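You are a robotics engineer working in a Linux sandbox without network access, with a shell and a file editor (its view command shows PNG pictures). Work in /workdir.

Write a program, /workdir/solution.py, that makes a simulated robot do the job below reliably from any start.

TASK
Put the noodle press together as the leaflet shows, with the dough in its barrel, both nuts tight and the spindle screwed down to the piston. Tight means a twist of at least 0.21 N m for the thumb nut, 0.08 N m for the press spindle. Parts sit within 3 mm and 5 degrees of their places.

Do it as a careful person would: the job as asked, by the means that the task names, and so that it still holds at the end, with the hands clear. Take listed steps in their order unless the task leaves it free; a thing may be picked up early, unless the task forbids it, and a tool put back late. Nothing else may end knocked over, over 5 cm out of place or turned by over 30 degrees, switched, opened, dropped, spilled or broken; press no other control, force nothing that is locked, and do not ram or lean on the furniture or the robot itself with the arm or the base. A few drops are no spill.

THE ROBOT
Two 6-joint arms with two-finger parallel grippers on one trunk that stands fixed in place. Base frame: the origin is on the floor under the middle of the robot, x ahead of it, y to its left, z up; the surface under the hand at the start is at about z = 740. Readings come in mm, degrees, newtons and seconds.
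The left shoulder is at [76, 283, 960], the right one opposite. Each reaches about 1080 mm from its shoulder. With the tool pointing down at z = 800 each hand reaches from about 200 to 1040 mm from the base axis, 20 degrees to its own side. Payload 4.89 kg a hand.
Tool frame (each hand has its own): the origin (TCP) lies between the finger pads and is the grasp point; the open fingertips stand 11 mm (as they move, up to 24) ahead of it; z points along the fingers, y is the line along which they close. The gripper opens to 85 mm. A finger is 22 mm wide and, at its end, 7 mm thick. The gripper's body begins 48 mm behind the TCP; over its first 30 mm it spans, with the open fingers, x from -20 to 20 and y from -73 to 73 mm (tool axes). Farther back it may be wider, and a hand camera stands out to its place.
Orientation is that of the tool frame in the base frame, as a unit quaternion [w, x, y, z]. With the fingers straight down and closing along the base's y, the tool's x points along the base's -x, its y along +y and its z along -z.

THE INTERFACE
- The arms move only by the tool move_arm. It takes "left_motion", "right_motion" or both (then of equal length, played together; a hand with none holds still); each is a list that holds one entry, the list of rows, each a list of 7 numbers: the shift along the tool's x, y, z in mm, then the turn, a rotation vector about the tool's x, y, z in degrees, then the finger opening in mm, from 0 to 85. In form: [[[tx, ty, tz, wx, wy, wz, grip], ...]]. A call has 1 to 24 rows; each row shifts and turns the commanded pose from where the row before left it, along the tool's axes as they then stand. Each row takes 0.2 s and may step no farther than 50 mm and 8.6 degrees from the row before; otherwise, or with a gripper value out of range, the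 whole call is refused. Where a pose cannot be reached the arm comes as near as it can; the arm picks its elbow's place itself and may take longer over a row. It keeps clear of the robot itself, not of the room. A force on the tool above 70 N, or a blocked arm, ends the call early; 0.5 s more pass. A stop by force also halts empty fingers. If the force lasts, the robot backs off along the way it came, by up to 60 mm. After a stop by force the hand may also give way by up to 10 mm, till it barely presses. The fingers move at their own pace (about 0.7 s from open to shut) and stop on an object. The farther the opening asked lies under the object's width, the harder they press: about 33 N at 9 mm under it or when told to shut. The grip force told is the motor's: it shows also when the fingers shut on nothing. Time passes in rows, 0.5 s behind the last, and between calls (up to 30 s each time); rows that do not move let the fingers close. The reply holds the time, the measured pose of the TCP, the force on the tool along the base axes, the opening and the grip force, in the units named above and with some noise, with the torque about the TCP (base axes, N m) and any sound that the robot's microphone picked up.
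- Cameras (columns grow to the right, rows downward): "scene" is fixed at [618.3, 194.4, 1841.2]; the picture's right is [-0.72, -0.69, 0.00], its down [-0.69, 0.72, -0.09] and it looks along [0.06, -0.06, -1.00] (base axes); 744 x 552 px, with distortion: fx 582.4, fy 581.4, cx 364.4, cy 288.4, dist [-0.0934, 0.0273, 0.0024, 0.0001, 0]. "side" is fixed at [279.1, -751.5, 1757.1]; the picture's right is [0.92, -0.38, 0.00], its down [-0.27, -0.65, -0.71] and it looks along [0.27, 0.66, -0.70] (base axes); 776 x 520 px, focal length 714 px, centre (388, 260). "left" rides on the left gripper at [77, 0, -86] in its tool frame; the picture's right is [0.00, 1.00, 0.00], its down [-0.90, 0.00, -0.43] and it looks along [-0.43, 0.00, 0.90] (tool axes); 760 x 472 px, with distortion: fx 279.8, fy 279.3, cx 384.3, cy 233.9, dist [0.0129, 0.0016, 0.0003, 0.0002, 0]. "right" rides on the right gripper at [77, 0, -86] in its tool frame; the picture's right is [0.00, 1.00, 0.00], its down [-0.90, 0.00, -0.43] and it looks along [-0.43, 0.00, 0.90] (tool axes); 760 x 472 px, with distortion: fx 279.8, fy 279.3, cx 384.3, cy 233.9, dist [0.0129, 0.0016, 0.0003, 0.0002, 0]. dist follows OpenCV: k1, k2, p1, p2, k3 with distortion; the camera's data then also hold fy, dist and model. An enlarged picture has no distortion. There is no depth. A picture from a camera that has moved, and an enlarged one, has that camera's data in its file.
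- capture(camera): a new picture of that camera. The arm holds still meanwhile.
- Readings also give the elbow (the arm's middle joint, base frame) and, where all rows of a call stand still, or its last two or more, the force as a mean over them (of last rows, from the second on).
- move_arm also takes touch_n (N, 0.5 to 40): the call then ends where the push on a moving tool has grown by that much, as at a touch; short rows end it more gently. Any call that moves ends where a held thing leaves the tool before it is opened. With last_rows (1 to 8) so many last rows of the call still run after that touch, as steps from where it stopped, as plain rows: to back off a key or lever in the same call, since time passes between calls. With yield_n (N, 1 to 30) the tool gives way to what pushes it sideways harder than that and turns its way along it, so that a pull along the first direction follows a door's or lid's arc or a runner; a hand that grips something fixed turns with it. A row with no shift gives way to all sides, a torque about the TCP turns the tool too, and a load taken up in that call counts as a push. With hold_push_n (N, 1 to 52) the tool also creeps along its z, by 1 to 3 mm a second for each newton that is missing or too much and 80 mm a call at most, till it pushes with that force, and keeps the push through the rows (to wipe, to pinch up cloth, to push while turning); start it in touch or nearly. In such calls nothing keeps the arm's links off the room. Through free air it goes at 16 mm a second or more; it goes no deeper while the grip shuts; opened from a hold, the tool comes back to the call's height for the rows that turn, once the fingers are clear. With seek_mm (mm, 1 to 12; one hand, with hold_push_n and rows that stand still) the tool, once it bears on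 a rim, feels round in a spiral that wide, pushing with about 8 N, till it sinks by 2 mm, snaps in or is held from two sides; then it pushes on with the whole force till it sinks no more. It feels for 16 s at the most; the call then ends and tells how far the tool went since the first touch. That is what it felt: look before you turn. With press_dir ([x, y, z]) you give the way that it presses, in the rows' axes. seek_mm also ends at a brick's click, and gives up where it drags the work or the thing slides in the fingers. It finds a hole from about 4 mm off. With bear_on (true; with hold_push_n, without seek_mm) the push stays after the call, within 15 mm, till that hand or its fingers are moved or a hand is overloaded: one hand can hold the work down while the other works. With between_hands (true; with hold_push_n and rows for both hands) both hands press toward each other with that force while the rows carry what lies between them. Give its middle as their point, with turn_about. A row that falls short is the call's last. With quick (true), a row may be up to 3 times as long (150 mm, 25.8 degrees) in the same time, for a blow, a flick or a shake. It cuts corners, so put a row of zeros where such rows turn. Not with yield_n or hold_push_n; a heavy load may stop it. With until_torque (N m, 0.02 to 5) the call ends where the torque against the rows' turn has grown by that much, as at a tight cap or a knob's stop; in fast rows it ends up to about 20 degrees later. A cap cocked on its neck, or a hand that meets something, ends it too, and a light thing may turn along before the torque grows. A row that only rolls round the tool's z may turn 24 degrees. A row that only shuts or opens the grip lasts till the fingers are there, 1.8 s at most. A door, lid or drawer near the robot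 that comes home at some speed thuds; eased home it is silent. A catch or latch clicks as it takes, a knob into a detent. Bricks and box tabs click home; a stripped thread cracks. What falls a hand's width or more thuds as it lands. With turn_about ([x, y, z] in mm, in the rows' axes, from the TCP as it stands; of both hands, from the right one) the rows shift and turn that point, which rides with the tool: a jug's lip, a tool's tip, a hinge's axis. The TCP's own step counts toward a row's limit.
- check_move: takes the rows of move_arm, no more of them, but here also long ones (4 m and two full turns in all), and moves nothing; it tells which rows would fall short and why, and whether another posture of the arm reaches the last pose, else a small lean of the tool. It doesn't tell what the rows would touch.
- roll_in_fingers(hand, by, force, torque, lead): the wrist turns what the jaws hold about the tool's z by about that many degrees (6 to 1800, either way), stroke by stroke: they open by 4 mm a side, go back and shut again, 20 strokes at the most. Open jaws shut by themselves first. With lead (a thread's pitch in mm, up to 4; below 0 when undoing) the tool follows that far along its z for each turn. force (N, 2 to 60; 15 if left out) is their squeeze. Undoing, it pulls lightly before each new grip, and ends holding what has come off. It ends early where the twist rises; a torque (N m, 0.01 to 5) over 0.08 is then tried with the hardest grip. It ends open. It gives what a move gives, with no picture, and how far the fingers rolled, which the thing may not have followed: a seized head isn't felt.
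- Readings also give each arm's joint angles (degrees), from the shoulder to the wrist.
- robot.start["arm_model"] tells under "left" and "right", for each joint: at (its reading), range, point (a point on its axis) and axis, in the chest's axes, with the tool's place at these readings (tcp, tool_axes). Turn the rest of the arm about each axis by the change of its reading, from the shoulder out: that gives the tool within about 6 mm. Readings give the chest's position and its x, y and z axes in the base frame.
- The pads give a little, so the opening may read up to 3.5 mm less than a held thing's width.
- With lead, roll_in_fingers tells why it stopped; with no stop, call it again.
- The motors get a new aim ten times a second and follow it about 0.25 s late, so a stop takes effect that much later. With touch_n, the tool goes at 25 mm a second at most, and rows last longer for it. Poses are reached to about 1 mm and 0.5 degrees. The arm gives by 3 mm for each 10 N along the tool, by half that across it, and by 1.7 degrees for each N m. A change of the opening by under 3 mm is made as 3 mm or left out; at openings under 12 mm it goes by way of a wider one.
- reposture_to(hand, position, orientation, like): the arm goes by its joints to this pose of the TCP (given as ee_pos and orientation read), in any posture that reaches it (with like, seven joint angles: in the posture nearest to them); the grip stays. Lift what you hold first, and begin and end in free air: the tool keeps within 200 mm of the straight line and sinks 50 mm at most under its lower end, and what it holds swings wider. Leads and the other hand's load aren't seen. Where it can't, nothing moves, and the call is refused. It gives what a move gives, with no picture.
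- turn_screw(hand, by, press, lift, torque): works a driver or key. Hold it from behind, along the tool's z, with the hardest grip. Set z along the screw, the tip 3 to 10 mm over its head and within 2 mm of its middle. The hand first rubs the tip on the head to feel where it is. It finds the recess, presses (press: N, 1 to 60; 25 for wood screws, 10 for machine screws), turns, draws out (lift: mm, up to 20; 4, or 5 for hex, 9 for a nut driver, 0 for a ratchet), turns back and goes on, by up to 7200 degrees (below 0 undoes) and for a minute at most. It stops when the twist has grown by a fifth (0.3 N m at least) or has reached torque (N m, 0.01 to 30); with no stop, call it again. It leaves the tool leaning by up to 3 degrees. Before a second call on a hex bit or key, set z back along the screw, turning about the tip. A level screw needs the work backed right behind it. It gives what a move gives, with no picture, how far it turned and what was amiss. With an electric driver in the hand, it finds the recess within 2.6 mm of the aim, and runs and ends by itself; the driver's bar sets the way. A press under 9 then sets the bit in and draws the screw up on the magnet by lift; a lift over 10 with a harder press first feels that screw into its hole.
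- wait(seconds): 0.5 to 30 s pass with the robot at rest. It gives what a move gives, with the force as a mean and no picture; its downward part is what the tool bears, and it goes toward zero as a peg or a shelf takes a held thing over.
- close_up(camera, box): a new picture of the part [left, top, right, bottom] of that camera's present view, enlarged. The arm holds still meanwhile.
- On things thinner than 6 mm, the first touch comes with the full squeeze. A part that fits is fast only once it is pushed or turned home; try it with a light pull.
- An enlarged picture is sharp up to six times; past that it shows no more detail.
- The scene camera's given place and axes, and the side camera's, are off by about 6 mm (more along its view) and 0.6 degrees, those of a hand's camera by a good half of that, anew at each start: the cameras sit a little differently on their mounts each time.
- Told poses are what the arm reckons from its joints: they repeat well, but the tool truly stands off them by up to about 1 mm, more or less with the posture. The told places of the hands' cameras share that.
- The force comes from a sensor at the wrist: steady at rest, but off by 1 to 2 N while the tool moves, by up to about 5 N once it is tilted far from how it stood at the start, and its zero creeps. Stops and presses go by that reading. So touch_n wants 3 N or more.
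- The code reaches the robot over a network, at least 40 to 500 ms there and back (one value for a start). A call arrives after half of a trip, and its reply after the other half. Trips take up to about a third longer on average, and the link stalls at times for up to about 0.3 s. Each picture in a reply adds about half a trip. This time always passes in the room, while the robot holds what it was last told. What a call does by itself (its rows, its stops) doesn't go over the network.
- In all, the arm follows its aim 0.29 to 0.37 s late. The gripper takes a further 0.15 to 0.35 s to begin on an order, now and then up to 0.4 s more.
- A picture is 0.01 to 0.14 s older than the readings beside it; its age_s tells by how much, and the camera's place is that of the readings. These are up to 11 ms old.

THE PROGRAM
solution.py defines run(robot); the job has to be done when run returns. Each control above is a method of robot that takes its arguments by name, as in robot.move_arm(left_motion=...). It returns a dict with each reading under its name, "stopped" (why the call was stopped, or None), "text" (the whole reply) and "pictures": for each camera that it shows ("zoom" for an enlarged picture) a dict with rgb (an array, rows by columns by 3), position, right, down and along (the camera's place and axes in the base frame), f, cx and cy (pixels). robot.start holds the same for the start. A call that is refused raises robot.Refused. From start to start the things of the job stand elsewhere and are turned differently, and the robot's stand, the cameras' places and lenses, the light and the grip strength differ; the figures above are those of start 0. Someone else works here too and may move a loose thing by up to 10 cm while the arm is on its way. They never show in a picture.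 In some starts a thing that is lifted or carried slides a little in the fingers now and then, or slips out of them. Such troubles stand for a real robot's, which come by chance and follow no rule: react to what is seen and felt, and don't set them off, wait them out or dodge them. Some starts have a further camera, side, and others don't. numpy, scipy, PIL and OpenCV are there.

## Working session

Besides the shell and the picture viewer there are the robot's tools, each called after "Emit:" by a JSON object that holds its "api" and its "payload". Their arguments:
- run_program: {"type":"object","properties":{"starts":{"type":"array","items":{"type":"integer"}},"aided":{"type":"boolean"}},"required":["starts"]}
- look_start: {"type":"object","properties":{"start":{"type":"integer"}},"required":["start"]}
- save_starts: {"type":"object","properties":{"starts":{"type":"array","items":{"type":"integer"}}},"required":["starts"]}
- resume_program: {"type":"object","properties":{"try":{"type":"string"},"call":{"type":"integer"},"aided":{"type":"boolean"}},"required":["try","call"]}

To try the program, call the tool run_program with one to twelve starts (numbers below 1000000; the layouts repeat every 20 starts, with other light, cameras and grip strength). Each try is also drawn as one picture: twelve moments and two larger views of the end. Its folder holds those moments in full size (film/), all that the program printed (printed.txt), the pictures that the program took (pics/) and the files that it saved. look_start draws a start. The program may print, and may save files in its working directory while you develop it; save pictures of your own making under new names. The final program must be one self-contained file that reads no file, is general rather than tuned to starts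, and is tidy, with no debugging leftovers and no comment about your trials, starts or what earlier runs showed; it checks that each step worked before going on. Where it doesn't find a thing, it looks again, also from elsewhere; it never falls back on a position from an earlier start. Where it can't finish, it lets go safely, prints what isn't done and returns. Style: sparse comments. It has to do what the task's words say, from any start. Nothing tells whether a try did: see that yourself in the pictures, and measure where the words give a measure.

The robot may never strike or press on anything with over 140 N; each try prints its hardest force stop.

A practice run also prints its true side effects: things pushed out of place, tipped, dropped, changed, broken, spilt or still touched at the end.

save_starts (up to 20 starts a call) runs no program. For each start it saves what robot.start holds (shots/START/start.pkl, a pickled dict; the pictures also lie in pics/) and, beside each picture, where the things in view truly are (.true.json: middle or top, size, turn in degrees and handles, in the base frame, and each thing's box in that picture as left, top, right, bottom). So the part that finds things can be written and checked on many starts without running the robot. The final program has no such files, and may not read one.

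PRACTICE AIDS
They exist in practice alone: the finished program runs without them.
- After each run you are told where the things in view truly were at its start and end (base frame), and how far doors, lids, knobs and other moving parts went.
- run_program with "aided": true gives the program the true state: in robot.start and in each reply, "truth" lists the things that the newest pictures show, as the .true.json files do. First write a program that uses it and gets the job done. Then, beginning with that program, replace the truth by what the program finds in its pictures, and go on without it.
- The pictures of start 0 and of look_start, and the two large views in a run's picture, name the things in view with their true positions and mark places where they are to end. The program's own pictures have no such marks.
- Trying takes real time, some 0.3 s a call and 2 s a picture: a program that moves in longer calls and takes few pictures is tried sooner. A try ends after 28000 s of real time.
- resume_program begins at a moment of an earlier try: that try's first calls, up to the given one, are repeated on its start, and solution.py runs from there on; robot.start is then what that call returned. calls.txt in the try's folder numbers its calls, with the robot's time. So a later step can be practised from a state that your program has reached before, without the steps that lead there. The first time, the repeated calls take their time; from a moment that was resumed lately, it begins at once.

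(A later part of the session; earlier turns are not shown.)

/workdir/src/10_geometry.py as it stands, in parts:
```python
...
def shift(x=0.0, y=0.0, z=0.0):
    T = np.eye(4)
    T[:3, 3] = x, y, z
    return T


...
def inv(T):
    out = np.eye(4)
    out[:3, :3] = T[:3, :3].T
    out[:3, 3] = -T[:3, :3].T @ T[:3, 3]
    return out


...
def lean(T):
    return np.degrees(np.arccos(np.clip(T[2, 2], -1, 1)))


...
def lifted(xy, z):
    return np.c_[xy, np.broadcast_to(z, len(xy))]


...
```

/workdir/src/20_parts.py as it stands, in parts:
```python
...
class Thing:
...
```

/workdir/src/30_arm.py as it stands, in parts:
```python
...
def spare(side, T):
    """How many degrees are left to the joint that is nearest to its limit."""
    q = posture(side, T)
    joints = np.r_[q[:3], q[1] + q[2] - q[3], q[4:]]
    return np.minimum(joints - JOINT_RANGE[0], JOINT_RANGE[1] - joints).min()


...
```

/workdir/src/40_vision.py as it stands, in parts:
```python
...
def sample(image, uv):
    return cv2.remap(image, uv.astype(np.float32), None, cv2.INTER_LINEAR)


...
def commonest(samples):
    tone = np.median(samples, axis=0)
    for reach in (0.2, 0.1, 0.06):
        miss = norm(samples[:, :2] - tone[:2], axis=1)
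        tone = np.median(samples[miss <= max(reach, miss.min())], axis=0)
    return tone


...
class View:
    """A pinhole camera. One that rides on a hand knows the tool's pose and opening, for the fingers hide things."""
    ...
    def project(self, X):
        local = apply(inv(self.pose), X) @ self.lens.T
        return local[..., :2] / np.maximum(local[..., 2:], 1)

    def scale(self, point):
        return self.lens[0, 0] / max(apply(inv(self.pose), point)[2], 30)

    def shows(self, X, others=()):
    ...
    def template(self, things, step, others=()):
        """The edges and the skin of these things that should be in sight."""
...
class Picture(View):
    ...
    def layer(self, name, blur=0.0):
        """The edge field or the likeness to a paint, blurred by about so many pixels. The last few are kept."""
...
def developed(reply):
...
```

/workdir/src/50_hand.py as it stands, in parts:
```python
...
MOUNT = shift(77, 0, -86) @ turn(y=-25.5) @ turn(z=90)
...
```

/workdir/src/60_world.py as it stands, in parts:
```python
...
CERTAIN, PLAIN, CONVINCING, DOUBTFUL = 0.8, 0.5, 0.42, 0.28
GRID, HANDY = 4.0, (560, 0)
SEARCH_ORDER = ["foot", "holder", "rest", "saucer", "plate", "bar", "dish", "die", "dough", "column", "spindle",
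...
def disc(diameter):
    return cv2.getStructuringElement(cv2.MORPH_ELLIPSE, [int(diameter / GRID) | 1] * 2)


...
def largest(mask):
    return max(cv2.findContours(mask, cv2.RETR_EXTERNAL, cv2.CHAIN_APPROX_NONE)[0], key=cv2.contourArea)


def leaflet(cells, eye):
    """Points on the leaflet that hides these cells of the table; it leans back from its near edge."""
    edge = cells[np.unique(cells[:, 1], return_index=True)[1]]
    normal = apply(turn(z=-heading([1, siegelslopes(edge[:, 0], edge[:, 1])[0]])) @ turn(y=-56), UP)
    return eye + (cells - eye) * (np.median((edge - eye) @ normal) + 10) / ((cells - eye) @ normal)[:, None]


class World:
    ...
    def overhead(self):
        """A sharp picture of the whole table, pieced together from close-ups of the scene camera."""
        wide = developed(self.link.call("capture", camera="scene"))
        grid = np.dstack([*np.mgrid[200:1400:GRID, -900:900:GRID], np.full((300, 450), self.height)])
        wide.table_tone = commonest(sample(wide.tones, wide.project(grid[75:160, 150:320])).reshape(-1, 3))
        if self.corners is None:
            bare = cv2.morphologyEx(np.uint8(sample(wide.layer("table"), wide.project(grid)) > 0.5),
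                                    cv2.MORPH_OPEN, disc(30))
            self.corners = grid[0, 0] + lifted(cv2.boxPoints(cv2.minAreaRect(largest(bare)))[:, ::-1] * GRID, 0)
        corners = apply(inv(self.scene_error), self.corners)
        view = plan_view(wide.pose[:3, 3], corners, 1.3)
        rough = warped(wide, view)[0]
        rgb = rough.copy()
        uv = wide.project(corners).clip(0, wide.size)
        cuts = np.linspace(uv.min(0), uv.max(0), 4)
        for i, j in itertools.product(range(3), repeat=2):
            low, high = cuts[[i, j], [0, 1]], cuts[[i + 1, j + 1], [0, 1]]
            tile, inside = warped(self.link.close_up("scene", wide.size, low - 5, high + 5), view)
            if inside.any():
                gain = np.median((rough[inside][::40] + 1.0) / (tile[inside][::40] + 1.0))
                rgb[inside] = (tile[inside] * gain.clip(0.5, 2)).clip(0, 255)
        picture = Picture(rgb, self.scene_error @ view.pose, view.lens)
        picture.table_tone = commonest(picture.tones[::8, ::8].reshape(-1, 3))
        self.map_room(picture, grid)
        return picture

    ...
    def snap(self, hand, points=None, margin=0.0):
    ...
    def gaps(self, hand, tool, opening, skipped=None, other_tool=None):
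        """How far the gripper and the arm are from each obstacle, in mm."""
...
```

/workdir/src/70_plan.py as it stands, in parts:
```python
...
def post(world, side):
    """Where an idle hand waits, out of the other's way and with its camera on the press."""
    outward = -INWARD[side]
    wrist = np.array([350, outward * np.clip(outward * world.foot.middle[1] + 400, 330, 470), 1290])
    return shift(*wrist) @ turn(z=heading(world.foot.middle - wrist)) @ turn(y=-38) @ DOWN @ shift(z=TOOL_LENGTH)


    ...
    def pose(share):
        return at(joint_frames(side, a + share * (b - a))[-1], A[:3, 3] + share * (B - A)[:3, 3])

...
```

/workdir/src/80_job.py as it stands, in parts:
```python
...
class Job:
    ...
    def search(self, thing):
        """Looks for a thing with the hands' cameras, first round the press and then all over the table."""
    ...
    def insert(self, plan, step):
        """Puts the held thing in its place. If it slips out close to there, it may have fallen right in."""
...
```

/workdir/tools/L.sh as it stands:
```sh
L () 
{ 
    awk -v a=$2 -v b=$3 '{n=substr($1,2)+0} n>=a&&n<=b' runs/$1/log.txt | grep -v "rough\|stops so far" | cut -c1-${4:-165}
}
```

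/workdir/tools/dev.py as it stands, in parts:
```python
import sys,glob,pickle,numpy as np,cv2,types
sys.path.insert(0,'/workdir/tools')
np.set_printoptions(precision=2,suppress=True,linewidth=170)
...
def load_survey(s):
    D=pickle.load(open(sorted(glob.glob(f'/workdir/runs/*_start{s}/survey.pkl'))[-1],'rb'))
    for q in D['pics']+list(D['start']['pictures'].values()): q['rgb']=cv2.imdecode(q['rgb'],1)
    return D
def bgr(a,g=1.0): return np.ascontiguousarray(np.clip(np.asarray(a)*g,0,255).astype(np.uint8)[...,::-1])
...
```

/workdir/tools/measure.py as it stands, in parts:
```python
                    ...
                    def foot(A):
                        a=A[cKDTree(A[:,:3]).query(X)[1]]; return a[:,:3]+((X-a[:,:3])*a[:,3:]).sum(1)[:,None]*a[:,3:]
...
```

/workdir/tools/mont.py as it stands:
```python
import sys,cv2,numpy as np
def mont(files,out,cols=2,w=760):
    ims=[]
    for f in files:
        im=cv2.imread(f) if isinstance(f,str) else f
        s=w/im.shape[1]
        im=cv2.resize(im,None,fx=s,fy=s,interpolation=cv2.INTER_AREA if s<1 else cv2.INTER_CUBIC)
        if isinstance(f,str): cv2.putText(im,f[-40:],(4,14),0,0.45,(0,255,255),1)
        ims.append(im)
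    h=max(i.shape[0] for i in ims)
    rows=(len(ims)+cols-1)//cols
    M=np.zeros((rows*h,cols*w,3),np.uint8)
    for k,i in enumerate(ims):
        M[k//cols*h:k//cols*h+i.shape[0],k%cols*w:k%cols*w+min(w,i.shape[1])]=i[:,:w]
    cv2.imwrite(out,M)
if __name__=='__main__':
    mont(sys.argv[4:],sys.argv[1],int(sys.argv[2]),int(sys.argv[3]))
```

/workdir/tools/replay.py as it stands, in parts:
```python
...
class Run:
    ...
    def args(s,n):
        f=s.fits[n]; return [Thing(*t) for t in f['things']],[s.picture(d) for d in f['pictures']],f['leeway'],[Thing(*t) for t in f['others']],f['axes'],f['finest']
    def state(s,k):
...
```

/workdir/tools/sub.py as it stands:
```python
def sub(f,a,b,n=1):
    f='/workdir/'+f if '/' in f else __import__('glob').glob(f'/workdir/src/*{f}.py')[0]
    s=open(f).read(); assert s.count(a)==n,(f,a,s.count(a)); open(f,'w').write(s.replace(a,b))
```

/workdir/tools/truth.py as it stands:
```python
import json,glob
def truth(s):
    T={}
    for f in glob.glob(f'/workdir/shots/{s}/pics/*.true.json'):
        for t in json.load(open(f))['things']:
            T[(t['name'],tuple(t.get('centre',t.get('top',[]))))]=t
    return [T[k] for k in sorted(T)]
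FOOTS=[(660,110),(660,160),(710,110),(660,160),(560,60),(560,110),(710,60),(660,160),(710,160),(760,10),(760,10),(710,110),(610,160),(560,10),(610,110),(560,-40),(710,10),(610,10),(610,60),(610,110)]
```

Emit:
{"api": "run_program", "payload": {"starts": [114,201,210,211,212,213,215,216], "aided": true}}

```text
start 114: the program ran to its end; ended at 1506 s after 665 calls; force stops 0; side effects: np cradle on the floor; picture: runs/033_start114/film.png
truly, at the start (base frame, mm): steel dish middle [440.0, 138.0, 755.0], turned -85.0 degrees; column middle [713.0, 475.0, 847.0], turned -78.0 degrees; spacer tube middle [756.0, -198.0, 787.0], turned -65.0 degrees; column middle [725.0, 421.0, 847.0], turned -78.0 degrees; spacer tube middle [722.0, -250.0, 787.0], turned -100.0 degrees; cradle plate middle [451.0, 330.0, 760.0], turned -99.0 degrees; bridge bar middle [543.0, 316.0, 767.0], turned -99.0 degrees; brass die middle [742.0, 33.0, 750.0], turned -82.0 degrees; barrel middle [651.0, -54.0, 771.0], turned -95.0 degrees; dough roll middle [593.0, -306.0, 769.0], turned -115.0 degrees; piston middle [489.0, -120.0, 758.0], turned -23.0 degrees; thumb nut middle [588.0, -37.0, 748.0], turned 176.0 degrees; thumb nut middle [675.0, -192.0, 748.0], turned 149.0 degrees; press spindle middle [764.0, 223.0, 754.0], turned 121.0 degrees; saucer middle [593.0, -306.0, 746.0], turned -115.0 degrees; plate rest middle [494.0, 324.0, 748.0], turned -99.0 degrees
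truly, at the end (base frame, mm): steel dish middle [609.0, 110.0, 769.0], turned -60.0 degrees; column middle [610.0, 44.0, 853.0], turned -90.0 degrees; spacer tube middle [756.0, -198.0, 787.0], turned -65.0 degrees; column middle [610.0, 176.0, 853.0], turned -91.0 degrees; spacer tube middle [722.0, -250.0, 787.0], turned -100.0 degrees; cradle plate middle [116.0, 330.0, 4.0], turned 152.0 degrees; bridge bar middle [543.0, 316.0, 767.0], turned -99.0 degrees; brass die middle [742.0, 33.0, 750.0], turned -82.0 degrees; barrel middle [651.0, -54.0, 771.0], turned -95.0 degrees; dough roll middle [593.0, -306.0, 769.0], turned -115.0 degrees; piston middle [489.0, -120.0, 758.0], turned -23.0 degrees; thumb nut middle [588.0, -37.0, 748.0], turned 176.0 degrees; thumb nut middle [675.0, -192.0, 748.0], turned 149.0 degrees; press spindle middle [764.0, 223.0, 754.0], turned 121.0 degrees; plate rest middle [494.0, 324.0, 748.0], turned -99.0 degrees
plate: it slipped out of the fingers
plate: it is nowhere to be seen
plate: it is nowhere to be seen
plate: it is nowhere to be seen
plate: it is nowhere to be seen
plate: it is nowhere to be seen
plate: it is nowhere to be seen
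plate: it is nowhere to be seen
plate: it is nowhere to be seen
plate: it is nowhere to be seen
plate: it is nowhere to be seen
plate: it is nowhere to be seen
Not done: plate, die, barrel, dough, piston, tube, tube, bar, nut, nut, spindle

start 201: the program ran to its end; ended at 2274 s after 999 calls; force stops 0; side effects: none; picture: runs/033_start201/film.png
truly, at the start (base frame, mm): steel dish middle [517.0, 16.0, 755.0], turned -146.0 degrees; column middle [822.0, 494.0, 847.0], turned -91.0 degrees; spacer tube middle [812.0, -100.0, 787.0], turned -51.0 degrees; column middle [821.0, 439.0, 847.0], turned -91.0 degrees; spacer tube middle [856.0, -147.0, 787.0], turned -109.0 degrees; cradle plate middle [640.0, 462.0, 760.0], turned -93.0 degrees; bridge bar middle [453.0, 436.0, 751.0], turned -74.0 degrees; brass die middle [536.0, 184.0, 750.0], turned -140.0 degrees; barrel middle [718.0, -2.0, 771.0], turned -88.0 degrees; dough roll middle [631.0, -204.0, 769.0], turned -78.0 degrees; piston middle [631.0, -55.0, 758.0], turned -70.0 degrees; thumb nut middle [501.0, -243.0, 748.0], turned -20.0 degrees; thumb nut middle [658.0, -325.0, 748.0], turned 149.0 degrees; press spindle middle [797.0, 184.0, 754.0], turned -85.0 degrees; saucer middle [631.0, -204.0, 746.0], turned -78.0 degrees; plate rest middle [683.0, 460.0, 748.0], turned -93.0 degrees
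truly, at the end (base frame, mm): steel dish middle [660.0, 160.0, 769.0], turned -120.0 degrees; column middle [660.0, 94.0, 853.0], turned -92.0 degrees; spacer tube middle [660.0, 94.0, 875.0], turned -112.0 degrees; column middle [660.0, 226.0, 853.0], turned -92.0 degrees; spacer tube middle [660.0, 227.0, 875.0], turned -21.0 degrees; cradle plate middle [660.0, 160.0, 824.0], turned -90.0 degrees; bridge bar middle [660.0, 160.0, 933.0], turned 90.0 degrees; brass die middle [660.0, 161.0, 830.0], turned -172.0 degrees; barrel middle [660.0, 160.0, 863.0], turned -117.0 degrees; dough roll middle [659.0, 162.0, 857.0], turned -61.0 degrees; piston middle [660.0, 160.0, 900.0], turned -60.0 degrees; thumb nut middle [660.0, 226.0, 942.0], turned 15.0 degrees; thumb nut middle [660.0, 94.0, 942.0], turned 49.0 degrees; press spindle middle [660.0, 160.0, 964.0], turned -131.0 degrees
dough: it slipped out of the fingers
piston: the piston is not to be seen in its place
piston: it slipped out of the fingers
bar: it slipped out of the fingers
nut: it slipped out of the fingers
spindle: it does not go in
The noodle press is put together.

start 210: the program ran to its end; ended at 383 s after 235 calls; force stops 0; side effects: none; picture: runs/033_start210/film.png
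truly, at the start (base frame, mm): steel dish middle [610.0, -376.0, 755.0], turned -111.0 degrees; column middle [830.0, 386.0, 847.0], turned -91.0 degrees; spacer tube middle [803.0, -252.0, 787.0], turned -72.0 degrees; column middle [830.0, 331.0, 847.0], turned -91.0 degrees; spacer tube middle [855.0, -316.0, 787.0], turned -58.0 degrees; cradle plate middle [579.0, 238.0, 760.0], turned -116.0 degrees; bridge bar middle [704.0, 243.0, 765.0], turned 76.0 degrees; brass die middle [588.0, -193.0, 750.0], turned 80.0 degrees; barrel middle [807.0, -190.0, 771.0], turned -156.0 degrees; dough roll middle [737.0, -335.0, 769.0], turned -80.0 degrees; piston middle [610.0, -15.0, 758.0], turned 36.0 degrees; thumb nut middle [661.0, -104.0, 748.0], turned -168.0 degrees; thumb nut middle [868.0, -374.0, 748.0], turned -20.0 degrees; press spindle middle [890.0, 241.0, 754.0], turned 100.0 degrees; plate rest middle [618.0, 219.0, 748.0], turned -116.0 degrees; saucer middle [737.0, -335.0, 746.0], turned -80.0 degrees
truly, at the end (base frame, mm): steel dish middle [610.0, -376.0, 755.0], turned -111.0 degrees; column middle [830.0, 386.0, 847.0], turned -91.0 degrees; spacer tube middle [803.0, -252.0, 787.0], turned -72.0 degrees; column middle [830.0, 331.0, 847.0], turned -91.0 degrees; spacer tube middle [855.0, -316.0, 787.0], turned -58.0 degrees; cradle plate middle [579.0, 238.0, 760.0], turned -116.0 degrees; bridge bar middle [704.0, 243.0, 765.0], turned 76.0 degrees; brass die middle [588.0, -193.0, 750.0], turned 80.0 degrees; barrel middle [807.0, -190.0, 771.0], turned -156.0 degrees; dough roll middle [737.0, -335.0, 769.0], turned -80.0 degrees; piston middle [610.0, -15.0, 758.0], turned 36.0 degrees; thumb nut middle [661.0, -104.0, 748.0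], turned -168.0 degrees; thumb nut middle [868.0, -374.0, 748.0], turned -20.0 degrees; press spindle middle [890.0, 241.0, 754.0], turned 100.0 degrees
dish: the left hand has no free way
dish: the left hand has no free way
dish: the left hand has no free way
dish: the left hand has no free way
dish: the left hand has no free way
dish: the left hand has no free way
dish: the left hand has no free way
dish: the left hand has no free way
dish: the left hand has no free way
dish: the left hand has no free way
dish: the left hand has no free way
dish: the left hand has no free way
Not done: dish, column, column, plate, die, barrel, dough, piston, tube, tube, bar, nut, nut, spindle

start 211: the program ran to its end; ended at 1835 s after 945 calls; force stops 0; side effects: none; picture: runs/033_start211/film.png
truly, at the start (base frame, mm): steel dish middle [551.0, 138.0, 755.0], turned 65.0 degrees; column middle [813.0, 486.0, 847.0], turned -105.0 degrees; spacer tube middle [861.0, -203.0, 787.0], turned -109.0 degrees; column middle [798.0, 433.0, 847.0], turned -105.0 degrees; spacer tube middle [855.0, -126.0, 787.0], turned -68.0 degrees; cradle plate middle [516.0, 301.0, 760.0], turned -91.0 degrees; bridge bar middle [609.0, 299.0, 767.0], turned -91.0 degrees; brass die middle [541.0, -356.0, 750.0], turned 103.0 degrees; barrel middle [837.0, 127.0, 771.0], turned 156.0 degrees; dough roll middle [622.0, -198.0, 769.0], turned -72.0 degrees; piston middle [732.0, -208.0, 758.0], turned -49.0 degrees; thumb nut middle [812.0, -39.0, 748.0], turned 63.0 degrees; thumb nut middle [719.0, -320.0, 748.0], turned 33.0 degrees; press spindle middle [835.0, 301.0, 754.0], turned 51.0 degrees; plate rest middle [559.0, 300.0, 748.0], turned -91.0 degrees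; saucer middle [622.0, -198.0, 746.0], turned -72.0 degrees
truly, at the end (base frame, mm): steel dish middle [710.0, 109.0, 769.0], turned 97.0 degrees; column middle [710.0, 176.0, 853.0], turned -92.0 degrees; spacer tube middle [710.0, 176.0, 875.0], turned -45.0 degrees; column middle [710.0, 44.0, 853.0], turned -92.0 degrees; spacer tube middle [710.0, 44.0, 875.0], turned -113.0 degrees; cradle plate middle [710.0, 110.0, 824.0], turned -90.0 degrees; bridge bar middle [710.0, 110.0, 933.0], turned -90.0 degrees; brass die middle [710.0, 110.0, 830.0], turned 42.0 degrees; barrel middle [710.0, 110.0, 863.0], turned -172.0 degrees; dough roll middle [709.0, 111.0, 857.0], turned -30.0 degrees; piston middle [711.0, 110.0, 900.0], turned -111.0 degrees; thumb nut middle [710.0, 176.0, 942.0], turned 101.0 degrees; thumb nut middle [710.0, 44.0, 942.0], turned 78.0 degrees; press spindle middle [710.0, 110.0, 964.0], turned 179.0 degrees
dish: it slipped out of the fingers
column: it slipped out of the fingers
piston: it slipped out of the fingers
bar: it slipped out of the fingers
bar: it slipped out of the fingers
nut: it slipped out of the fingers
The noodle press is put together.

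start 212: the program ran to its end; ended at 1644 s after 919 calls; force stops 0; side effects: none; picture: runs/033_start212/film.png
truly, at the start (base frame, mm): steel dish middle [413.0, -25.0, 755.0], turned 88.0 degrees; column middle [677.0, 535.0, 847.0], turned -97.0 degrees; spacer tube middle [688.0, -41.0, 787.0], turned -80.0 degrees; column middle [671.0, 480.0, 847.0], turned -97.0 degrees; spacer tube middle [562.0, -233.0, 787.0], turned -93.0 degrees; cradle plate middle [462.0, 411.0, 760.0], turned -83.0 degrees; bridge bar middle [512.0, 203.0, 751.0], turned 84.0 degrees; brass die middle [527.0, 3.0, 750.0], turned 178.0 degrees; barrel middle [419.0, 243.0, 771.0], turned 165.0 degrees; dough roll middle [585.0, -115.0, 769.0], turned -125.0 degrees; piston middle [785.0, -76.0, 758.0], turned 147.0 degrees; thumb nut middle [400.0, -114.0, 748.0], turned 81.0 degrees; thumb nut middle [464.0, -141.0, 748.0], turned -56.0 degrees; press spindle middle [778.0, 559.0, 754.0], turned 142.0 degrees; saucer middle [585.0, -115.0, 746.0], turned -125.0 degrees; plate rest middle [505.0, 416.0, 748.0], turned -83.0 degrees
truly, at the end (base frame, mm): steel dish middle [610.0, 160.0, 769.0], turned 117.0 degrees; column middle [610.0, 94.0, 853.0], turned -92.0 degrees; spacer tube middle [610.0, 94.0, 875.0], turned -114.0 degrees; column middle [610.0, 226.0, 853.0], turned -92.0 degrees; spacer tube middle [611.0, 226.0, 875.0], turned 175.0 degrees; cradle plate middle [610.0, 160.0, 824.0], turned -90.0 degrees; bridge bar middle [610.0, 159.0, 933.0], turned 90.0 degrees; brass die middle [610.0, 160.0, 830.0], turned -137.0 degrees; barrel middle [610.0, 160.0, 863.0], turned 120.0 degrees; dough roll middle [611.0, 160.0, 857.0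], turned -76.0 degrees; piston middle [610.0, 160.0, 900.0], turned 86.0 degrees; thumb nut middle [610.0, 94.0, 942.0], turned 129.0 degrees; thumb nut middle [610.0, 226.0, 942.0], turned 118.0 degrees; press spindle middle [610.0, 159.0, 964.0], turned -152.0 degrees; plate rest middle [506.0, 416.0, 748.0], turned -83.0 degrees
dough: it slipped out of the fingers
piston: it slipped out of the fingers
nut: it slipped out of the fingers
spindle: it slipped out of the fingers
spindle: it does not go in
The noodle press is put together.

start 213: the program ran to its end; ended at 1514 s after 857 calls; force stops 0; side effects: none; picture: runs/033_start213/film.png
truly, at the start (base frame, mm): steel dish middle [407.0, -456.0, 755.0], turned -149.0 degrees; column middle [624.0, 386.0, 847.0], turned -90.0 degrees; spacer tube middle [565.0, -226.0, 787.0], turned -117.0 degrees; column middle [624.0, 331.0, 847.0], turned -90.0 degrees; spacer tube middle [766.0, -225.0, 787.0], turned -109.0 degrees; cradle plate middle [432.0, 282.0, 760.0], turned -61.0 degrees; bridge bar middle [446.0, 95.0, 751.0], turned -88.0 degrees; brass die middle [350.0, -13.0, 750.0], turned -144.0 degrees; barrel middle [606.0, -150.0, 771.0], turned -152.0 degrees; dough roll middle [560.0, -360.0, 769.0], turned -81.0 degrees; piston middle [510.0, -223.0, 758.0], turned 115.0 degrees; thumb nut middle [430.0, -192.0, 748.0], turned -51.0 degrees; thumb nut middle [431.0, -320.0, 748.0], turned 123.0 degrees; press spindle middle [680.0, 390.0, 754.0], turned -106.0 degrees; press foot middle [560.0, 10.0, 759.0], turned -90.0 degrees; saucer middle [560.0, -360.0, 746.0], turned -81.0 degrees
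truly, at the end (base frame, mm): steel dish middle [560.0, 9.0, 769.0], turned -66.0 degrees; column middle [560.0, -56.0, 853.0], turned -92.0 degrees; spacer tube middle [560.0, -57.0, 875.0], turned -103.0 degrees; column middle [560.0, 76.0, 853.0], turned -92.0 degrees; spacer tube middle [560.0, 76.0, 875.0], turned -96.0 degrees; cradle plate middle [560.0, 10.0, 824.0], turned -90.0 degrees; bridge bar middle [560.0, 10.0, 933.0], turned -90.0 degrees; brass die middle [559.0, 10.0, 830.0], turned -173.0 degrees; barrel middle [560.0, 10.0, 863.0], turned -137.0 degrees; dough roll middle [559.0, 11.0, 857.0], turned -6.0 degrees; piston middle [559.0, 10.0, 900.0], turned 58.0 degrees; thumb nut middle [560.0, 76.0, 942.0], turned 1.0 degrees; thumb nut middle [560.0, -56.0, 942.0], turned 170.0 degrees; press spindle middle [560.0, 10.0, 964.0], turned -103.0 degrees; plate rest middle [470.0, 303.0, 748.0], turned -61.0 degrees
dish: it slipped out of the fingers
die: the die is not to be seen in its place
tube: it slipped out of the fingers
spindle: it slipped out of the fingers
spindle: it slipped out of the fingers
The noodle press is put together.

start 215: the program ran to its end; ended at 1617 s after 869 calls; force stops 0; side effects: none; picture: runs/033_start215/film.png
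truly, at the start (base frame, mm): steel dish middle [489.0, -235.0, 755.0], turned 80.0 degrees; column middle [674.0, 329.0, 847.0], turned -96.0 degrees; spacer tube middle [638.0, -253.0, 787.0], turned -76.0 degrees; column middle [668.0, 274.0, 847.0], turned -96.0 degrees; spacer tube middle [696.0, -374.0, 787.0], turned -98.0 degrees; cradle plate middle [437.0, 235.0, 760.0], turned -90.0 degrees; bridge bar middle [355.0, 188.0, 751.0], turned -92.0 degrees; brass die middle [392.0, 29.0, 750.0], turned -78.0 degrees; barrel middle [672.0, -185.0, 771.0], turned 158.0 degrees; dough roll middle [550.0, -416.0, 769.0], turned -119.0 degrees; piston middle [394.0, -57.0, 758.0], turned 178.0 degrees; thumb nut middle [595.0, -189.0, 748.0], turned 79.0 degrees; thumb nut middle [388.0, -268.0, 748.0], turned 98.0 degrees; press spindle middle [608.0, 172.0, 775.0], turned 20.0 degrees; saucer middle [550.0, -416.0, 746.0], turned -119.0 degrees; press foot middle [560.0, -40.0, 759.0], turned -90.0 degrees
truly, at the end (base frame, mm): steel dish middle [560.0, -39.0, 769.0], turned 109.0 degrees; column middle [560.0, -106.0, 853.0], turned 179.0 degrees; spacer tube middle [560.0, -106.0, 875.0], turned -34.0 degrees; column middle [560.0, 26.0, 853.0], turned -92.0 degrees; spacer tube middle [560.0, 27.0, 875.0], turned -45.0 degrees; cradle plate middle [560.0, -40.0, 824.0], turned -90.0 degrees; bridge bar middle [560.0, -40.0, 933.0], turned -91.0 degrees; brass die middle [559.0, -40.0, 830.0], turned -108.0 degrees; barrel middle [560.0, -40.0, 863.0], turned 169.0 degrees; dough roll middle [563.0, -40.0, 857.0], turned 135.0 degrees; piston middle [561.0, -40.0, 900.0], turned -137.0 degrees; thumb nut middle [560.0, 26.0, 942.0], turned 163.0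 degrees; thumb nut middle [560.0, -106.0, 942.0], turned 14.0 degrees; press spindle middle [560.0, -40.0, 964.0], turned -16.0 degrees; plate rest middle [480.0, 235.0, 748.0], turned -90.0 degrees
column: it slipped out of the fingers
dough: it slipped out of the fingers
tube: it slipped out of the fingers
bar: it slipped out of the fingers
nut: it slipped out of the fingers
The noodle press is put together.

start 216: the program ran to its end; ended at 1817 s after 960 calls; force stops 0; side effects: np bridge was dropped, not set down; np screw was dropped, not set down; np barrel was dropped, not set down; picture: runs/033_start216/film.png
truly, at the start (base frame, mm): steel dish middle [570.0, -451.0, 755.0], turned -142.0 degrees; column middle [835.0, 387.0, 847.0], turned -90.0 degrees; spacer tube middle [781.0, -178.0, 787.0], turned -55.0 degrees; column middle [835.0, 332.0, 847.0], turned -90.0 degrees; spacer tube middle [767.0, -283.0, 787.0], turned -97.0 degrees; cradle plate middle [640.0, 354.0, 760.0], turned -110.0 degrees; bridge bar middle [727.0, 322.0, 767.0], turned -110.0 degrees; brass die middle [589.0, -36.0, 750.0], turned 161.0 degrees; barrel middle [530.0, -245.0, 771.0], turned -76.0 degrees; dough roll middle [673.0, -299.0, 769.0], turned -93.0 degrees; piston middle [488.0, -79.0, 758.0], turned 8.0 degrees; thumb nut middle [923.0, -316.0, 748.0], turned 27.0 degrees; thumb nut middle [883.0, -165.0, 748.0], turned 60.0 degrees; press spindle middle [846.0, 68.0, 754.0], turned 91.0 degrees; saucer middle [673.0, -299.0, 746.0], turned -93.0 degrees; plate rest middle [680.0, 339.0, 748.0], turned -110.0 degrees
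truly, at the end (base frame, mm): steel dish middle [710.0, 9.0, 769.0], turned -66.0 degrees; column middle [710.0, -56.0, 853.0], turned -92.0 degrees; spacer tube middle [710.0, -56.0, 875.0], turned -102.0 degrees; column middle [710.0, 76.0, 853.0], turned -92.0 degrees; spacer tube middle [710.0, 77.0, 875.0], turned -23.0 degrees; cradle plate middle [711.0, 10.0, 824.0], turned -90.0 degrees; bridge bar middle [710.0, 11.0, 933.0], turned 90.0 degrees; brass die middle [710.0, 10.0, 830.0], turned 114.0 degrees; barrel middle [709.0, 10.0, 863.0], turned 176.0 degrees; dough roll middle [710.0, 9.0, 857.0], turned -28.0 degrees; piston middle [710.0, 10.0, 900.0], turned 53.0 degrees; thumb nut middle [710.0, -56.0, 942.0], turned -53.0 degrees; thumb nut middle [710.0, 76.0, 942.0], turned 113.0 degrees; press spindle middle [710.0, 11.0, 964.0], turned 180.0 degrees
column: it slipped out of the fingers
die: the fingers missed it
barrel: the barrel is not to be seen in its place
barrel: the barrel is not where it was
bar: it slipped out of the fingers
spindle: it slipped out of the fingers
The noodle press is put together.
```

```bash
cd /workdir; . tools/L.sh; L 033_start210 0 36 150 | grep -v "follow_press\|refresh" | head -20; OMP_NUM_THREADS=1 python3 - <<'EOF'
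import sys; sys.path.insert(0,'tools')
from replay import *
R=Run('033_start210'); w,tag=R.state(0)
print(w.corners[:,:2].ravel(),w.foot.middle,len(w.clutter),w.clutter.min(0),w.clutter.max(0))
for h in w.hands:
    P=post(w,h.side); print(h.side,h.pose[:3,3],w.gaps(h,h.pose,85),P[:3,3],spare(h.side,P),w.gaps(h,P,85))
EOF
```

```text
[3 t1] NOTE drops barrel tube dish dough
[4 t3]    mv l withdraw>line>_c2 1  [637.5, 139.7, 1060.1] F [-0.2, 1.3, 0.0] Mz -0.01 w 85.1 0.0 
[5 t7]    mv l withdraw>travel>_c2 14  [219.6, 300.6, 1059.7] F [-0.4, 0.7, 0.2] Mz 0.0 w 85.1 0.1 
[6 t8]    mv r withdraw>line>_c2 3  [534.4, -285.8, 1060.2] F [-0.1, 0.0, -0.1] Mz -0.02 w 85.1 0.0 
[7 t11]    mv r withdraw>travel>_c2 10  [219.4, -301.2, 1060.0] F [0.2, 0.1, 0.0] Mz 0.0 w 85.1 0.1 
[17 t11]  OVERHEAD 1
[18 t36]    mv l calibrate>travel>_c2 18  [751.9, 7.3, 902.1] F [-1.1, 1.3, 0.5] Mz 0.01 w 85.1 0.1 
[19 t36]   fit 44 calibrate>refit foot 0.82/0.82 d [-0. -0.  0.] at [756.4  11.7 740.4] lean 0.3 err [-3.7  1.7  0.4] 0.1s
[20 t42]    mv l calibrate>travel>_c2 24  [752.9, -18.3, 881.0] F [-0.6, 0.4, 0.2] Mz 0.0 w 85.1 0.0 
[21 t44]    mv l calibrate>travel>_c2 4  [753.0, -20.9, 877.9] F [0.7, 0.6, 0.5] Mz 0.0 w 85.1 0.1 
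[22 t44]   fit 46 calibrate>refit foot 0.78/0.78 d [ 0.   0.  -0.1] at [764.4   8.7 740. ] lean 0.3 err [ 4.3 -1.2 -0. ] 0.1s
[23 t48]    mv l calibrate>travel>_c2 15  [632.0, 21.6, 885.6] F [-0.7, 0.1, 1.1] Mz 0.01 w 85.1 0.0 
[24 t48]   fit 48 calibrate>refit foot 0.86/0.86 d [ 0.2  0.  -0.1] at [758.8   5.1 740. ] lean 0.2 err [-1.1 -4.9 -0. ] 0.1s
[24 t48] SETBACK the left hand has no free way
[25 t54]    mv l withdraw>travel>_c2 16  [220.6, 299.6, 1060.2] F [-0.4, -0.3, -0.6] Mz -0.01 w 85.1 0.1 
[26 t55]    mv r withdraw>travel>_c2 3  [219.5, -301.1, 1060.2] F [-0.3, 0.1, 0.2] Mz -0.02 w 85.1 0.0 
[36 t55]  OVERHEAD 5
[ 520. -576.  520.  540. 1216.  540. 1216. -576.] [765.54  21.29 759.  ] 2464 [ 909.5 -548.   754. ] [1184.    164.75  983.5 ]
left [631.58  21.24 885.46] [135.3  532.18 449.26  45.  ] [ 457.34  317.97 1099.3 ] 21.829787337112208 [344.54 714.17 109.11 -27.43]
right [ 220.27 -300.21 1060.27] [310.14 943.73 770.71  45.  ] [ 457.34 -275.38 1099.3 ] 20.97960935444192 [344.54 714.17 768.8   45.  ]
```

```bash
cd /workdir && ls runs/033_start210/pics | head -5; OMP_NUM_THREADS=1 python3 - <<'EOF'
import sys; sys.path.insert(0,'tools')
from replay import *
import json
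f=sorted(glob.glob('runs/033_start210/pics/*scene*.png'))[0]; print(f, open(f[:-3]+'json').read()[:600] if glob.glob(f[:-3]+'json') else 'nojson')
R=Run('033_start210')
mont([cv2.imread(f),cv2.imdecode(R.jpg[1],1)],'view/a.png',2,700)
EOF
```

```text
000_left.json
000_left.png
000_right.json
000_right.png
000_scene.json
runs/033_start210/pics/000_scene.png {"position": [710.4, 199.7, 1815.6], "right": [-1.0, -0.0043, 0.0], "down": [-0.0041, 0.9734, -0.2291], "along": [0.001, -0.2291, -0.9734], "f": 443.3, "cx": 364.4, "cy": 288.4, "fy": 442.5, "dist": [-0.0934, 0.0273, 0.0024, 0.0001, 0], "model": "radial", "age_s": 0.058}
```

View /workdir/view/a.png

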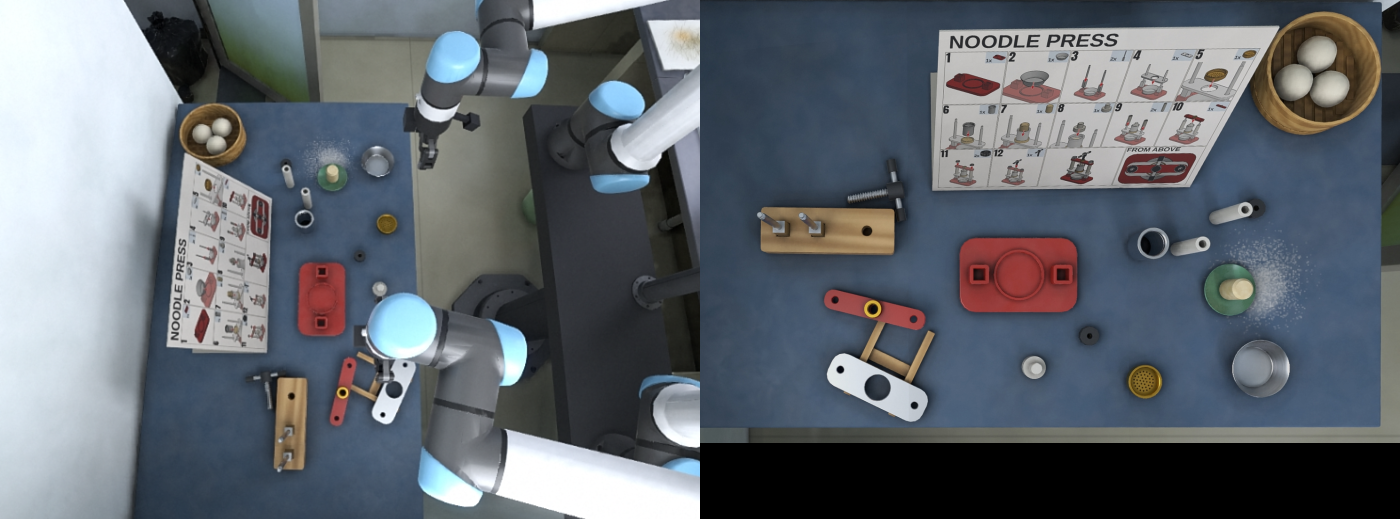

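```bash
cd /workdir && OMP_NUM_THREADS=1 python3 - <<'EOF'
import sys,json,re; sys.path.insert(0,'tools')
from dev import *
seen={}
for f in glob.glob('runs/*/pics/000_scene.json')+glob.glob('shots/*/pics/000_scene.json'):
    s=int(re.search(r'(?:start|shots/)(\d+)',f).group(1)); seen[s]=json.load(open(f))
rows=[]
for s,c in sorted(seen.items()):
    T=shift(*c['position']); T[:3,:3]=np.array([c['right'],c['down'],c['along']]).T
    V=View(T,np.array([[c['f'],0,c['cx']],[0,c['f'],c['cy']],[0,0,1]]),(744,552)); fx,fy=FOOTS[s%20]
    G=np.array([(x,y,0) for x in range(-250,451,10) for y in range(-600,601,10)]); m=V.shows(G+[fx,fy,740])
    rows.append((s,c['f'],*G[m].min(0)[:2],*G[m].max(0)[:2],round(100*m.mean()),round(180-lean(T))))
rows=np.array(rows); print(len(rows),'f',rows[:,1].min(),rows[:,1].max(),'tilt',rows[:,7].max(),'cover',np.sort(rows[:,6])[:8])
print(rows[(rows[:,2]>-250)|(rows[:,3]>-600)|(rows[:,4]<450)|(rows[:,5]<600)].astype(int))
D=load_survey(30); print([p['tag'] for p in D['pics']])
EOF
```

```text
78 f 369.0 704.4 tilt 25.0 cover [82. 83. 84. 85. 87. 87. 87. 89.]
[[  13  568 -250 -600  430  600   84   13]
 [  43  627 -250 -600  420  600   82   18]
 [ 210  443 -250 -600  450  520   93   13]]
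['hand', 'hand', 'hand', 'hand', 'scene', 'tile', 'tile', 'tile', 'tile', 'tile', 'tile', 'tile', 'tile', 'tile']
```

```bash
cd /workdir && python3 - <<'EOF'
import sys; sys.path.insert(0,'/workdir/tools')
from sub import sub
sub('world','''        wide.table_tone = commonest(sample(wide.tones, wide.project(grid[75:160, 150:320])).reshape(-1, 3))
        if self.corners is None:
            bare = cv2.morphologyEx(np.uint8(sample(wide.layer("table"), wide.project(grid)) > 0.5),
                                    cv2.MORPH_OPEN, disc(30))
            self.corners = grid[0, 0] + lifted(cv2.boxPoints(cv2.minAreaRect(largest(bare)))[:, ::-1] * GRID, 0)
''','''        if self.corners is None:
            self.corners = table_corners([wide, *(hand.snap() for hand in self.hands)], grid)
''')
sub('world','''def leaflet(cells, eye):''','''def table_corners(pictures, grid):
    """Lays the table's outline where the pictures show most of its colour; none of them need show all of it."""
    votes, ahead = np.zeros(grid.shape[:2]), (np.abs(grid[..., :2] - [700, 40]) < [150, 340]).all(2)
    for picture in pictures:
        uv, shown = picture.project(grid), picture.shows(grid.reshape(-1, 3)).reshape(votes.shape)
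        picture.table_tone = commonest(sample(picture.tones, uv)[ahead & shown])
        votes += shown * (sample(picture.layer("table"), uv) - 0.5)
    agreement = cv2.blur(votes, np.int32(TABLE[::-1] / GRID), borderType=cv2.BORDER_CONSTANT)
    return grid.reshape(-1, 3)[agreement.argmax()] + lifted(TABLE / 2 * [[-1, -1], [-1, 1], [1, 1], [1, -1]], 0)


def leaflet(cells, eye):''')
sub('world','''GRID, HANDY = 4.0, (560, 0)''','''GRID, HANDY, TABLE = 4.0, (560, 0), np.array([700, 1200])''')
EOF
OMP_NUM_THREADS=1 python3 - <<'EOF'
import sys,json,re; sys.path.insert(0,'tools')
from dev import *
for s in range(20,40):
    D=load_survey(s); P=[developed({'pictures':{'a':p}}) for p in D['pics'] if p['tag'] in('hand','scene')]
    H=[p for p in P[:4] if p.pose[0,3]<200]
    for p in H: p.gripper=(p.pose@inv(MOUNT),85)
    grid = np.dstack([*np.mgrid[200:1400:GRID, -900:900:GRID], np.full((300, 450), 740.)])
    print(s,len(H),*[(table_corners(ps,grid).mean(0)[:2]-FOOTS[s%20]).astype(int) for ps in ([P[4]],H,[P[4]]+H) if ps],end=' | ')
EOF
```

```text
Traceback (most recent call last):
  File "<stdin>", line 8, in <module>
IndexError: list index out of range
```

```bash
cd /workdir && OMP_NUM_THREADS=1 python3 - <<'EOF'
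import sys,json,re; sys.path.insert(0,'tools')
from dev import *
grid = np.dstack([*np.mgrid[200:1400:GRID, -900:900:GRID], np.full((300, 450), 740.)])
for s in range(20,40):
    D=load_survey(s); get=lambda t:[developed({'pictures':{'a':p}}) for p in D['pics'] if p['tag']==t]
    H=[p for p in get('hand') if p.pose[0,3]<200]; S=get('scene')
    for p in H: p.gripper=(p.pose@inv(MOUNT),85)
    print(s,len(H),*[(table_corners(ps,grid).mean(0)[:2]-FOOTS[s%20]).astype(int) for ps in ([S,H,S+H] if H else [S])],end=' | ')
print([p.pose[:3,3] for p in get('hand')])
EOF
```

```text
20 0 [96 -2] | 21 0 [104   0] | 22 0 [98  2] | 23 0 [108   0] | 24 0 [100  20] | 25 0 [96  6] | 26 0 [98  8] | 27 0 [104 -20] | 28 0 [114  16] | 29 0 [112  -6] | 30 0 [112 -10] | 31 0 [ 82 -14] | 32 0 [110   4] | 33 0 [116 -22] | 34 0 [74 -2] | 35 0 [88  0] | 36 0 [106   2] | 37 0 [98 -6] | 38 0 [102  -4] | 39 2 [98 10] [-274 -750] [98 10] | [array([ 729.5, -583.7, 1490.4]), array([ 179.8,  353.5, 2109.8]), array([ 179.8,  353.5, 2109.8])]
```

```bash
cd /workdir; . tools/L.sh; for s in 201 212; do n=$(grep "does not go in" runs/033_start$s/log.txt | sed 's/^\[\([0-9]*\).*/\1/'); grep "PICK spindle" runs/033_start$s/log.txt | cut -c1-120; L 033_start$s $((n-28)) $((n)) 175 | grep "lower>\|line_up>refit" | sed 's/STOP.*/STOP/' | head -12; done; grep -A3 "PICK plate" runs/033_start114/log.txt | head -1 | cut -c1-120;  grep -B2 -A2 "INJECT" runs/033_start114/log.txt | cut -c1-140
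```

```text
[832 t1885]  PICK spindle left cost 11.7 tilt 2/90 width 14 open 32/32 final True
[901 t2032]  PICK spindle right cost 7.5 tilt 35/55 width 14 open 32/32 final True
[846 t1928]   fit 782 line_up>refit spindle 0.54/0.61 d [ 0.1 -0.1  0.1] at [659.2 156.1 969.3] lean 1.1 err [ 2.1 -0.9  0.4] 0.1s
[846 t1928]   fit 784 line_up>refit spindle 0.58/0.58 d [-0.4 -0.2 -0. ] at [664.  155.6 969.3] lean 2.8 err [ 3.8 -0.9  0.4] 0.1s
[849 t1932]   fit 788 line_up>refit spindle 0.56/0.58 d [-0.3 -0.1 -0. ] at [661.  160.3 968.6] lean 0.4 err [ 4.7 -0.8 -0.3] 0.1s
[849 t1932]   fit 790 line_up>refit spindle 0.56/0.58 d [-0.7 -0.3 -0.1] at [661.  160.3 968.6] lean 0.4 err [ 4.7 -0.8 -0.3] 0.1s
[855 t1942]   fit 794 line_up>refit spindle 0.56/0.58 d [-0.1 -0.2 -0.1] at [660.7 160.5 969.7] lean 0.4 err [ 4.8 -0.8 -0.2] 0.1s
[855 t1942]   fit 796 line_up>refit spindle 0.57/0.57 d [ 0.  -0.2  0.4] at [654.1 161.8 970.1] lean 4.8 err [ 1.8 -0.2  0.1] 0.1s
[861 t1952]   fit 800 line_up>refit spindle 0.57/0.61 d [ 0.  -0.1  0. ] at [661.  159.9 969.3] lean 1.1 err [ 5.1 -1.   0.5] 0.1s
[861 t1952]   fit 802 line_up>refit spindle 0.58/0.58 d [-0.5 -0.3  0.6] at [652.7 161.1 969.5] lean 4.7 err [ 1.4 -0.5  0.5] 0.1s
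[867 t1961]   fit 806 line_up>refit spindle 0.58/0.60 d [-0.1  0.   0. ] at [659.2 160.7 968.7] lean 0.5 err [ 4.4 -0.6 -0.1] 0.1s
[867 t1961]   fit 808 line_up>refit spindle 0.52/0.54 d [ 0.3 -0.2 -0.1] at [665.3 158.6 968.4] lean 1.8 err [ 8.9 -2.1 -0.4] 0.1s
[718 t1254]  PICK spindle left cost 7.0 tilt 20/70 width 14 open 32/32 final True
[754 t1333]  PICK spindle left cost 8.4 tilt 36/55 width 14 open 32/32 final True
[821 t1453]  PICK spindle right cost 8.1 tilt 21/70 width 14 open 32/32 final True
[767 t1373]   fit 690 line_up>refit spindle 0.54/0.61 d [-0.5 -0.7  0.1] at [608.5 156.5 969.2] lean 1.9 err [-0.1 -1.1  0.3] 0.1s
[767 t1373]   fit 692 line_up>refit spindle 0.54/0.61 d [-0.1 -0.2  0. ] at [608.5 156.2 969.2] lean 1.9 err [-0.1 -1.4  0.3] 0.1s
[773 t1379]   fit 696 line_up>refit spindle 0.55/0.62 d [-0.  -0.1 -0. ] at [609.4 159.3 968.6] lean 0.3 err [-0.5 -1.5  0.7] 0.1s
[773 t1379]   fit 698 line_up>refit spindle 0.55/0.61 d [-0.4 -0.1 -0.1] at [609.5 160.3 968.3] lean 0.4 err [-0.5 -1.   0.5] 0.1s
[779 t1385]   fit 702 line_up>refit spindle 0.54/0.60 d [-0.  -0.1 -0.2] at [609.4 160.5 968.9] lean 0.5 err [-0.4 -1.9  0. ] 0.1s
[779 t1385]   fit 704 line_up>refit spindle 0.54/0.61 d [-0.  -0.3 -0.2] at [609.4 160.6 968.9] lean 0.6 err [-0.5 -1.9  0. ] 0.1s
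[786 t1392]   fit 708 line_up>refit spindle 0.55/0.61 d [-0.1 -0.2 -0.1] at [609.3 159.7 968.3] lean 0.4 err [-0.8 -2.   0.5] 0.1s
[786 t1392]   fit 710 line_up>refit spindle 0.54/0.61 d [-0.1 -0.  -0.1] at [609.3 159.6 968.3] lean 0.5 err [-0.8 -2.1  0.5] 0.1s
[115 t211]  PICK plate left cost 6.4 tilt 0/0 width 11 open 29/29 final True
[123 t230]    mv l guide>travel>_c2 10  [497.7, 237.8, 982.8] F [-0.6, 0.1, -0.4] Mz 0.01 w 33.2 0.1 
[123 t230]    txt heard: thud, thud
[123 t230] NOTE INJECT plate row 7 of 15 [497.7, 237.8, 982.8]
[124 t232]    mv l guide>travel>_c2 1  [497.7, 237.5, 982.7] F [-0.3, 0.1, -0.2] Mz 0.01 w 0.0 22.5 
[124 t232] SETBACK it slipped out of the fingers
```

```bash
cd /workdir && OMP_NUM_THREADS=1 python3 - <<'EOF'
import sys; sys.path.insert(0,'tools')
from replay import *
ims=[]
for name,n in (('033_start201',800),('033_start212',702)):
    R=Run(name); th,ps,lee,ot,_,_=R.args(n)
    for p in ps:
        t=Thing('spindle',R.fits[n]['result'][1] if 'result' in R.fits[n] else th[0].pose)
        im=cv2.resize(bgr(p.rgb,1.2),None,fx=4,fy=4,interpolation=cv2.INTER_CUBIC)
        for u in p.project(p.template([t],2,ot)[0][:,:3]): cv2.circle(im,tuple(np.round(u*4+1.5).astype(int)),2,(0,255,0),-1)
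        for u in p.project(p.template(ot,3,[t])[0][:,:3]): cv2.circle(im,tuple(np.round(u*4+1.5).astype(int)),2,(0,255,255),-1)
        c=p.project(t.middle-[0,0,30])*4; h=int(p.scale(t.middle)*4*200)
        ims.append(cv2.getRectSubPix(im,(h,h),tuple(map(float,c)))); print(name,p.pose[:3,3],p.scale(t.middle))
mont(ims,'view/a.png',4,450)
EOF
. tools/L.sh; L 033_start201 855 861 150 | grep -v line_up.refit | sed 's/STOP.*/STOP/'; L 033_start212 773 779 150| grep -v line_up.refit| sed 's/STOP.*/STOP/'
```

```text
033_start201 [ 556.17  194.96 1053.29] 2.5637500009855154
033_start201 [ 365.35 -299.48 1117.64] 1.3554273184086665
033_start212 [ 571.55  289.08 1013.21] 2.15075250472349
033_start212 [ 362.41 -303.84 1118.42] 1.3607883605000666
[855 t1942]   fit 791 line_up>watch foot 0.75/0.75 d [-0.8  0.5 -1. ] at [659.2 160.5 739.1] lean 0.0 err [-0.8  0.5 -0.9] 0.4s
[855 t1942]   fit 792 line_up>watch foot 0.65/0.65 d [2.1 2.5 1.7] at [662.1 162.5 741.8] lean 0.0 err [2.1 2.5 1.8] 0.5s
[856 t1946]    mv l line_up>line>_c2 1  [641.9, 120.6, 1048.6] F [-1.1, -6.1, -3.1] Mz 0.94 w 14.8 22.9 
[857 t1948]    mv l aim>line>_c2 2  [640.4, 121.0, 1028.3] F [-1.4, -5.9, -2.8] Mz 0.94 w 14.8 22.5 
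[858 t1950]    mv l feel>line>_c2 4 {'touch_n': 5} [640.1, 120.4, 1023.0] F [-0.9, -6.8, -0.8] Mz 0.95 w 14.8 22.3 STOP
[859 t1952]    mv l guide>line>_c2 3  [640.1, 120.6, 1048.6] F [-1.2, -6.2, -3.2] Mz 0.98 w 14.8 22.8 
[861 t1952]   fit 797 line_up>watch foot 0.76/0.76 d [-0.6  0.5 -1.1] at [659.5 160.5 739. ] lean 0.0 err [-0.5  0.5 -1. ] 0.3s
[861 t1952]   fit 798 line_up>watch foot 0.64/0.64 d [1.7 2.2 1.9] at [661.7 162.2 741.9] lean 0.0 err [1.7 2.2 1.9] 0.6s
[773 t1379]   fit 693 line_up>watch foot 0.63/0.63 d [ 0.   0.3 -0.4] at [609.5 160.  739.6] lean 0.0 err [-0.5 -0.  -0.4] 0.3s
[773 t1379]   fit 694 line_up>watch foot 0.68/0.68 d [ 0.2 -0.5  0.4] at [609.7 159.2 740.4] lean 0.0 err [-0.3 -0.8  0.4] 0.5s
[774 t1382]    mv l line_up>line>_c2 1  [605.0, 178.2, 1026.8] F [1.1, -0.2, -4.9] Mz -0.13 w 13.5 25.7 
[775 t1383]    mv l aim>line>_c2 2  [605.0, 179.1, 1006.6] F [0.6, 0.3, -4.3] Mz -0.06 w 13.5 25.4 
[776 t1384]    mv l feel>line>_c2 4 {'touch_n': 5} [605.1, 179.0, 1001.2] F [1.2, 0.0, -3.0] Mz -0.11 w 13.5 25.4 STOP
[777 t1385]    mv l guide>line>_c2 3  [604.8, 178.8, 1026.3] F [0.4, -0.2, -4.8] Mz -0.07 w 13.5 25.9 
[779 t1385]   fit 699 line_up>watch foot 0.63/0.63 d [-0.1  0.6 -0.6] at [609.4 160.3 739.4] lean 0.0 err [-0.6  0.3 -0.6] 0.4s
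[779 t1385]   fit 700 line_up>watch foot 0.68/0.68 d [ 0.2 -0.5  0.4] at [609.7 159.2 740.4] lean 0.0 err [-0.3 -0.8  0.4] 0.5s
```

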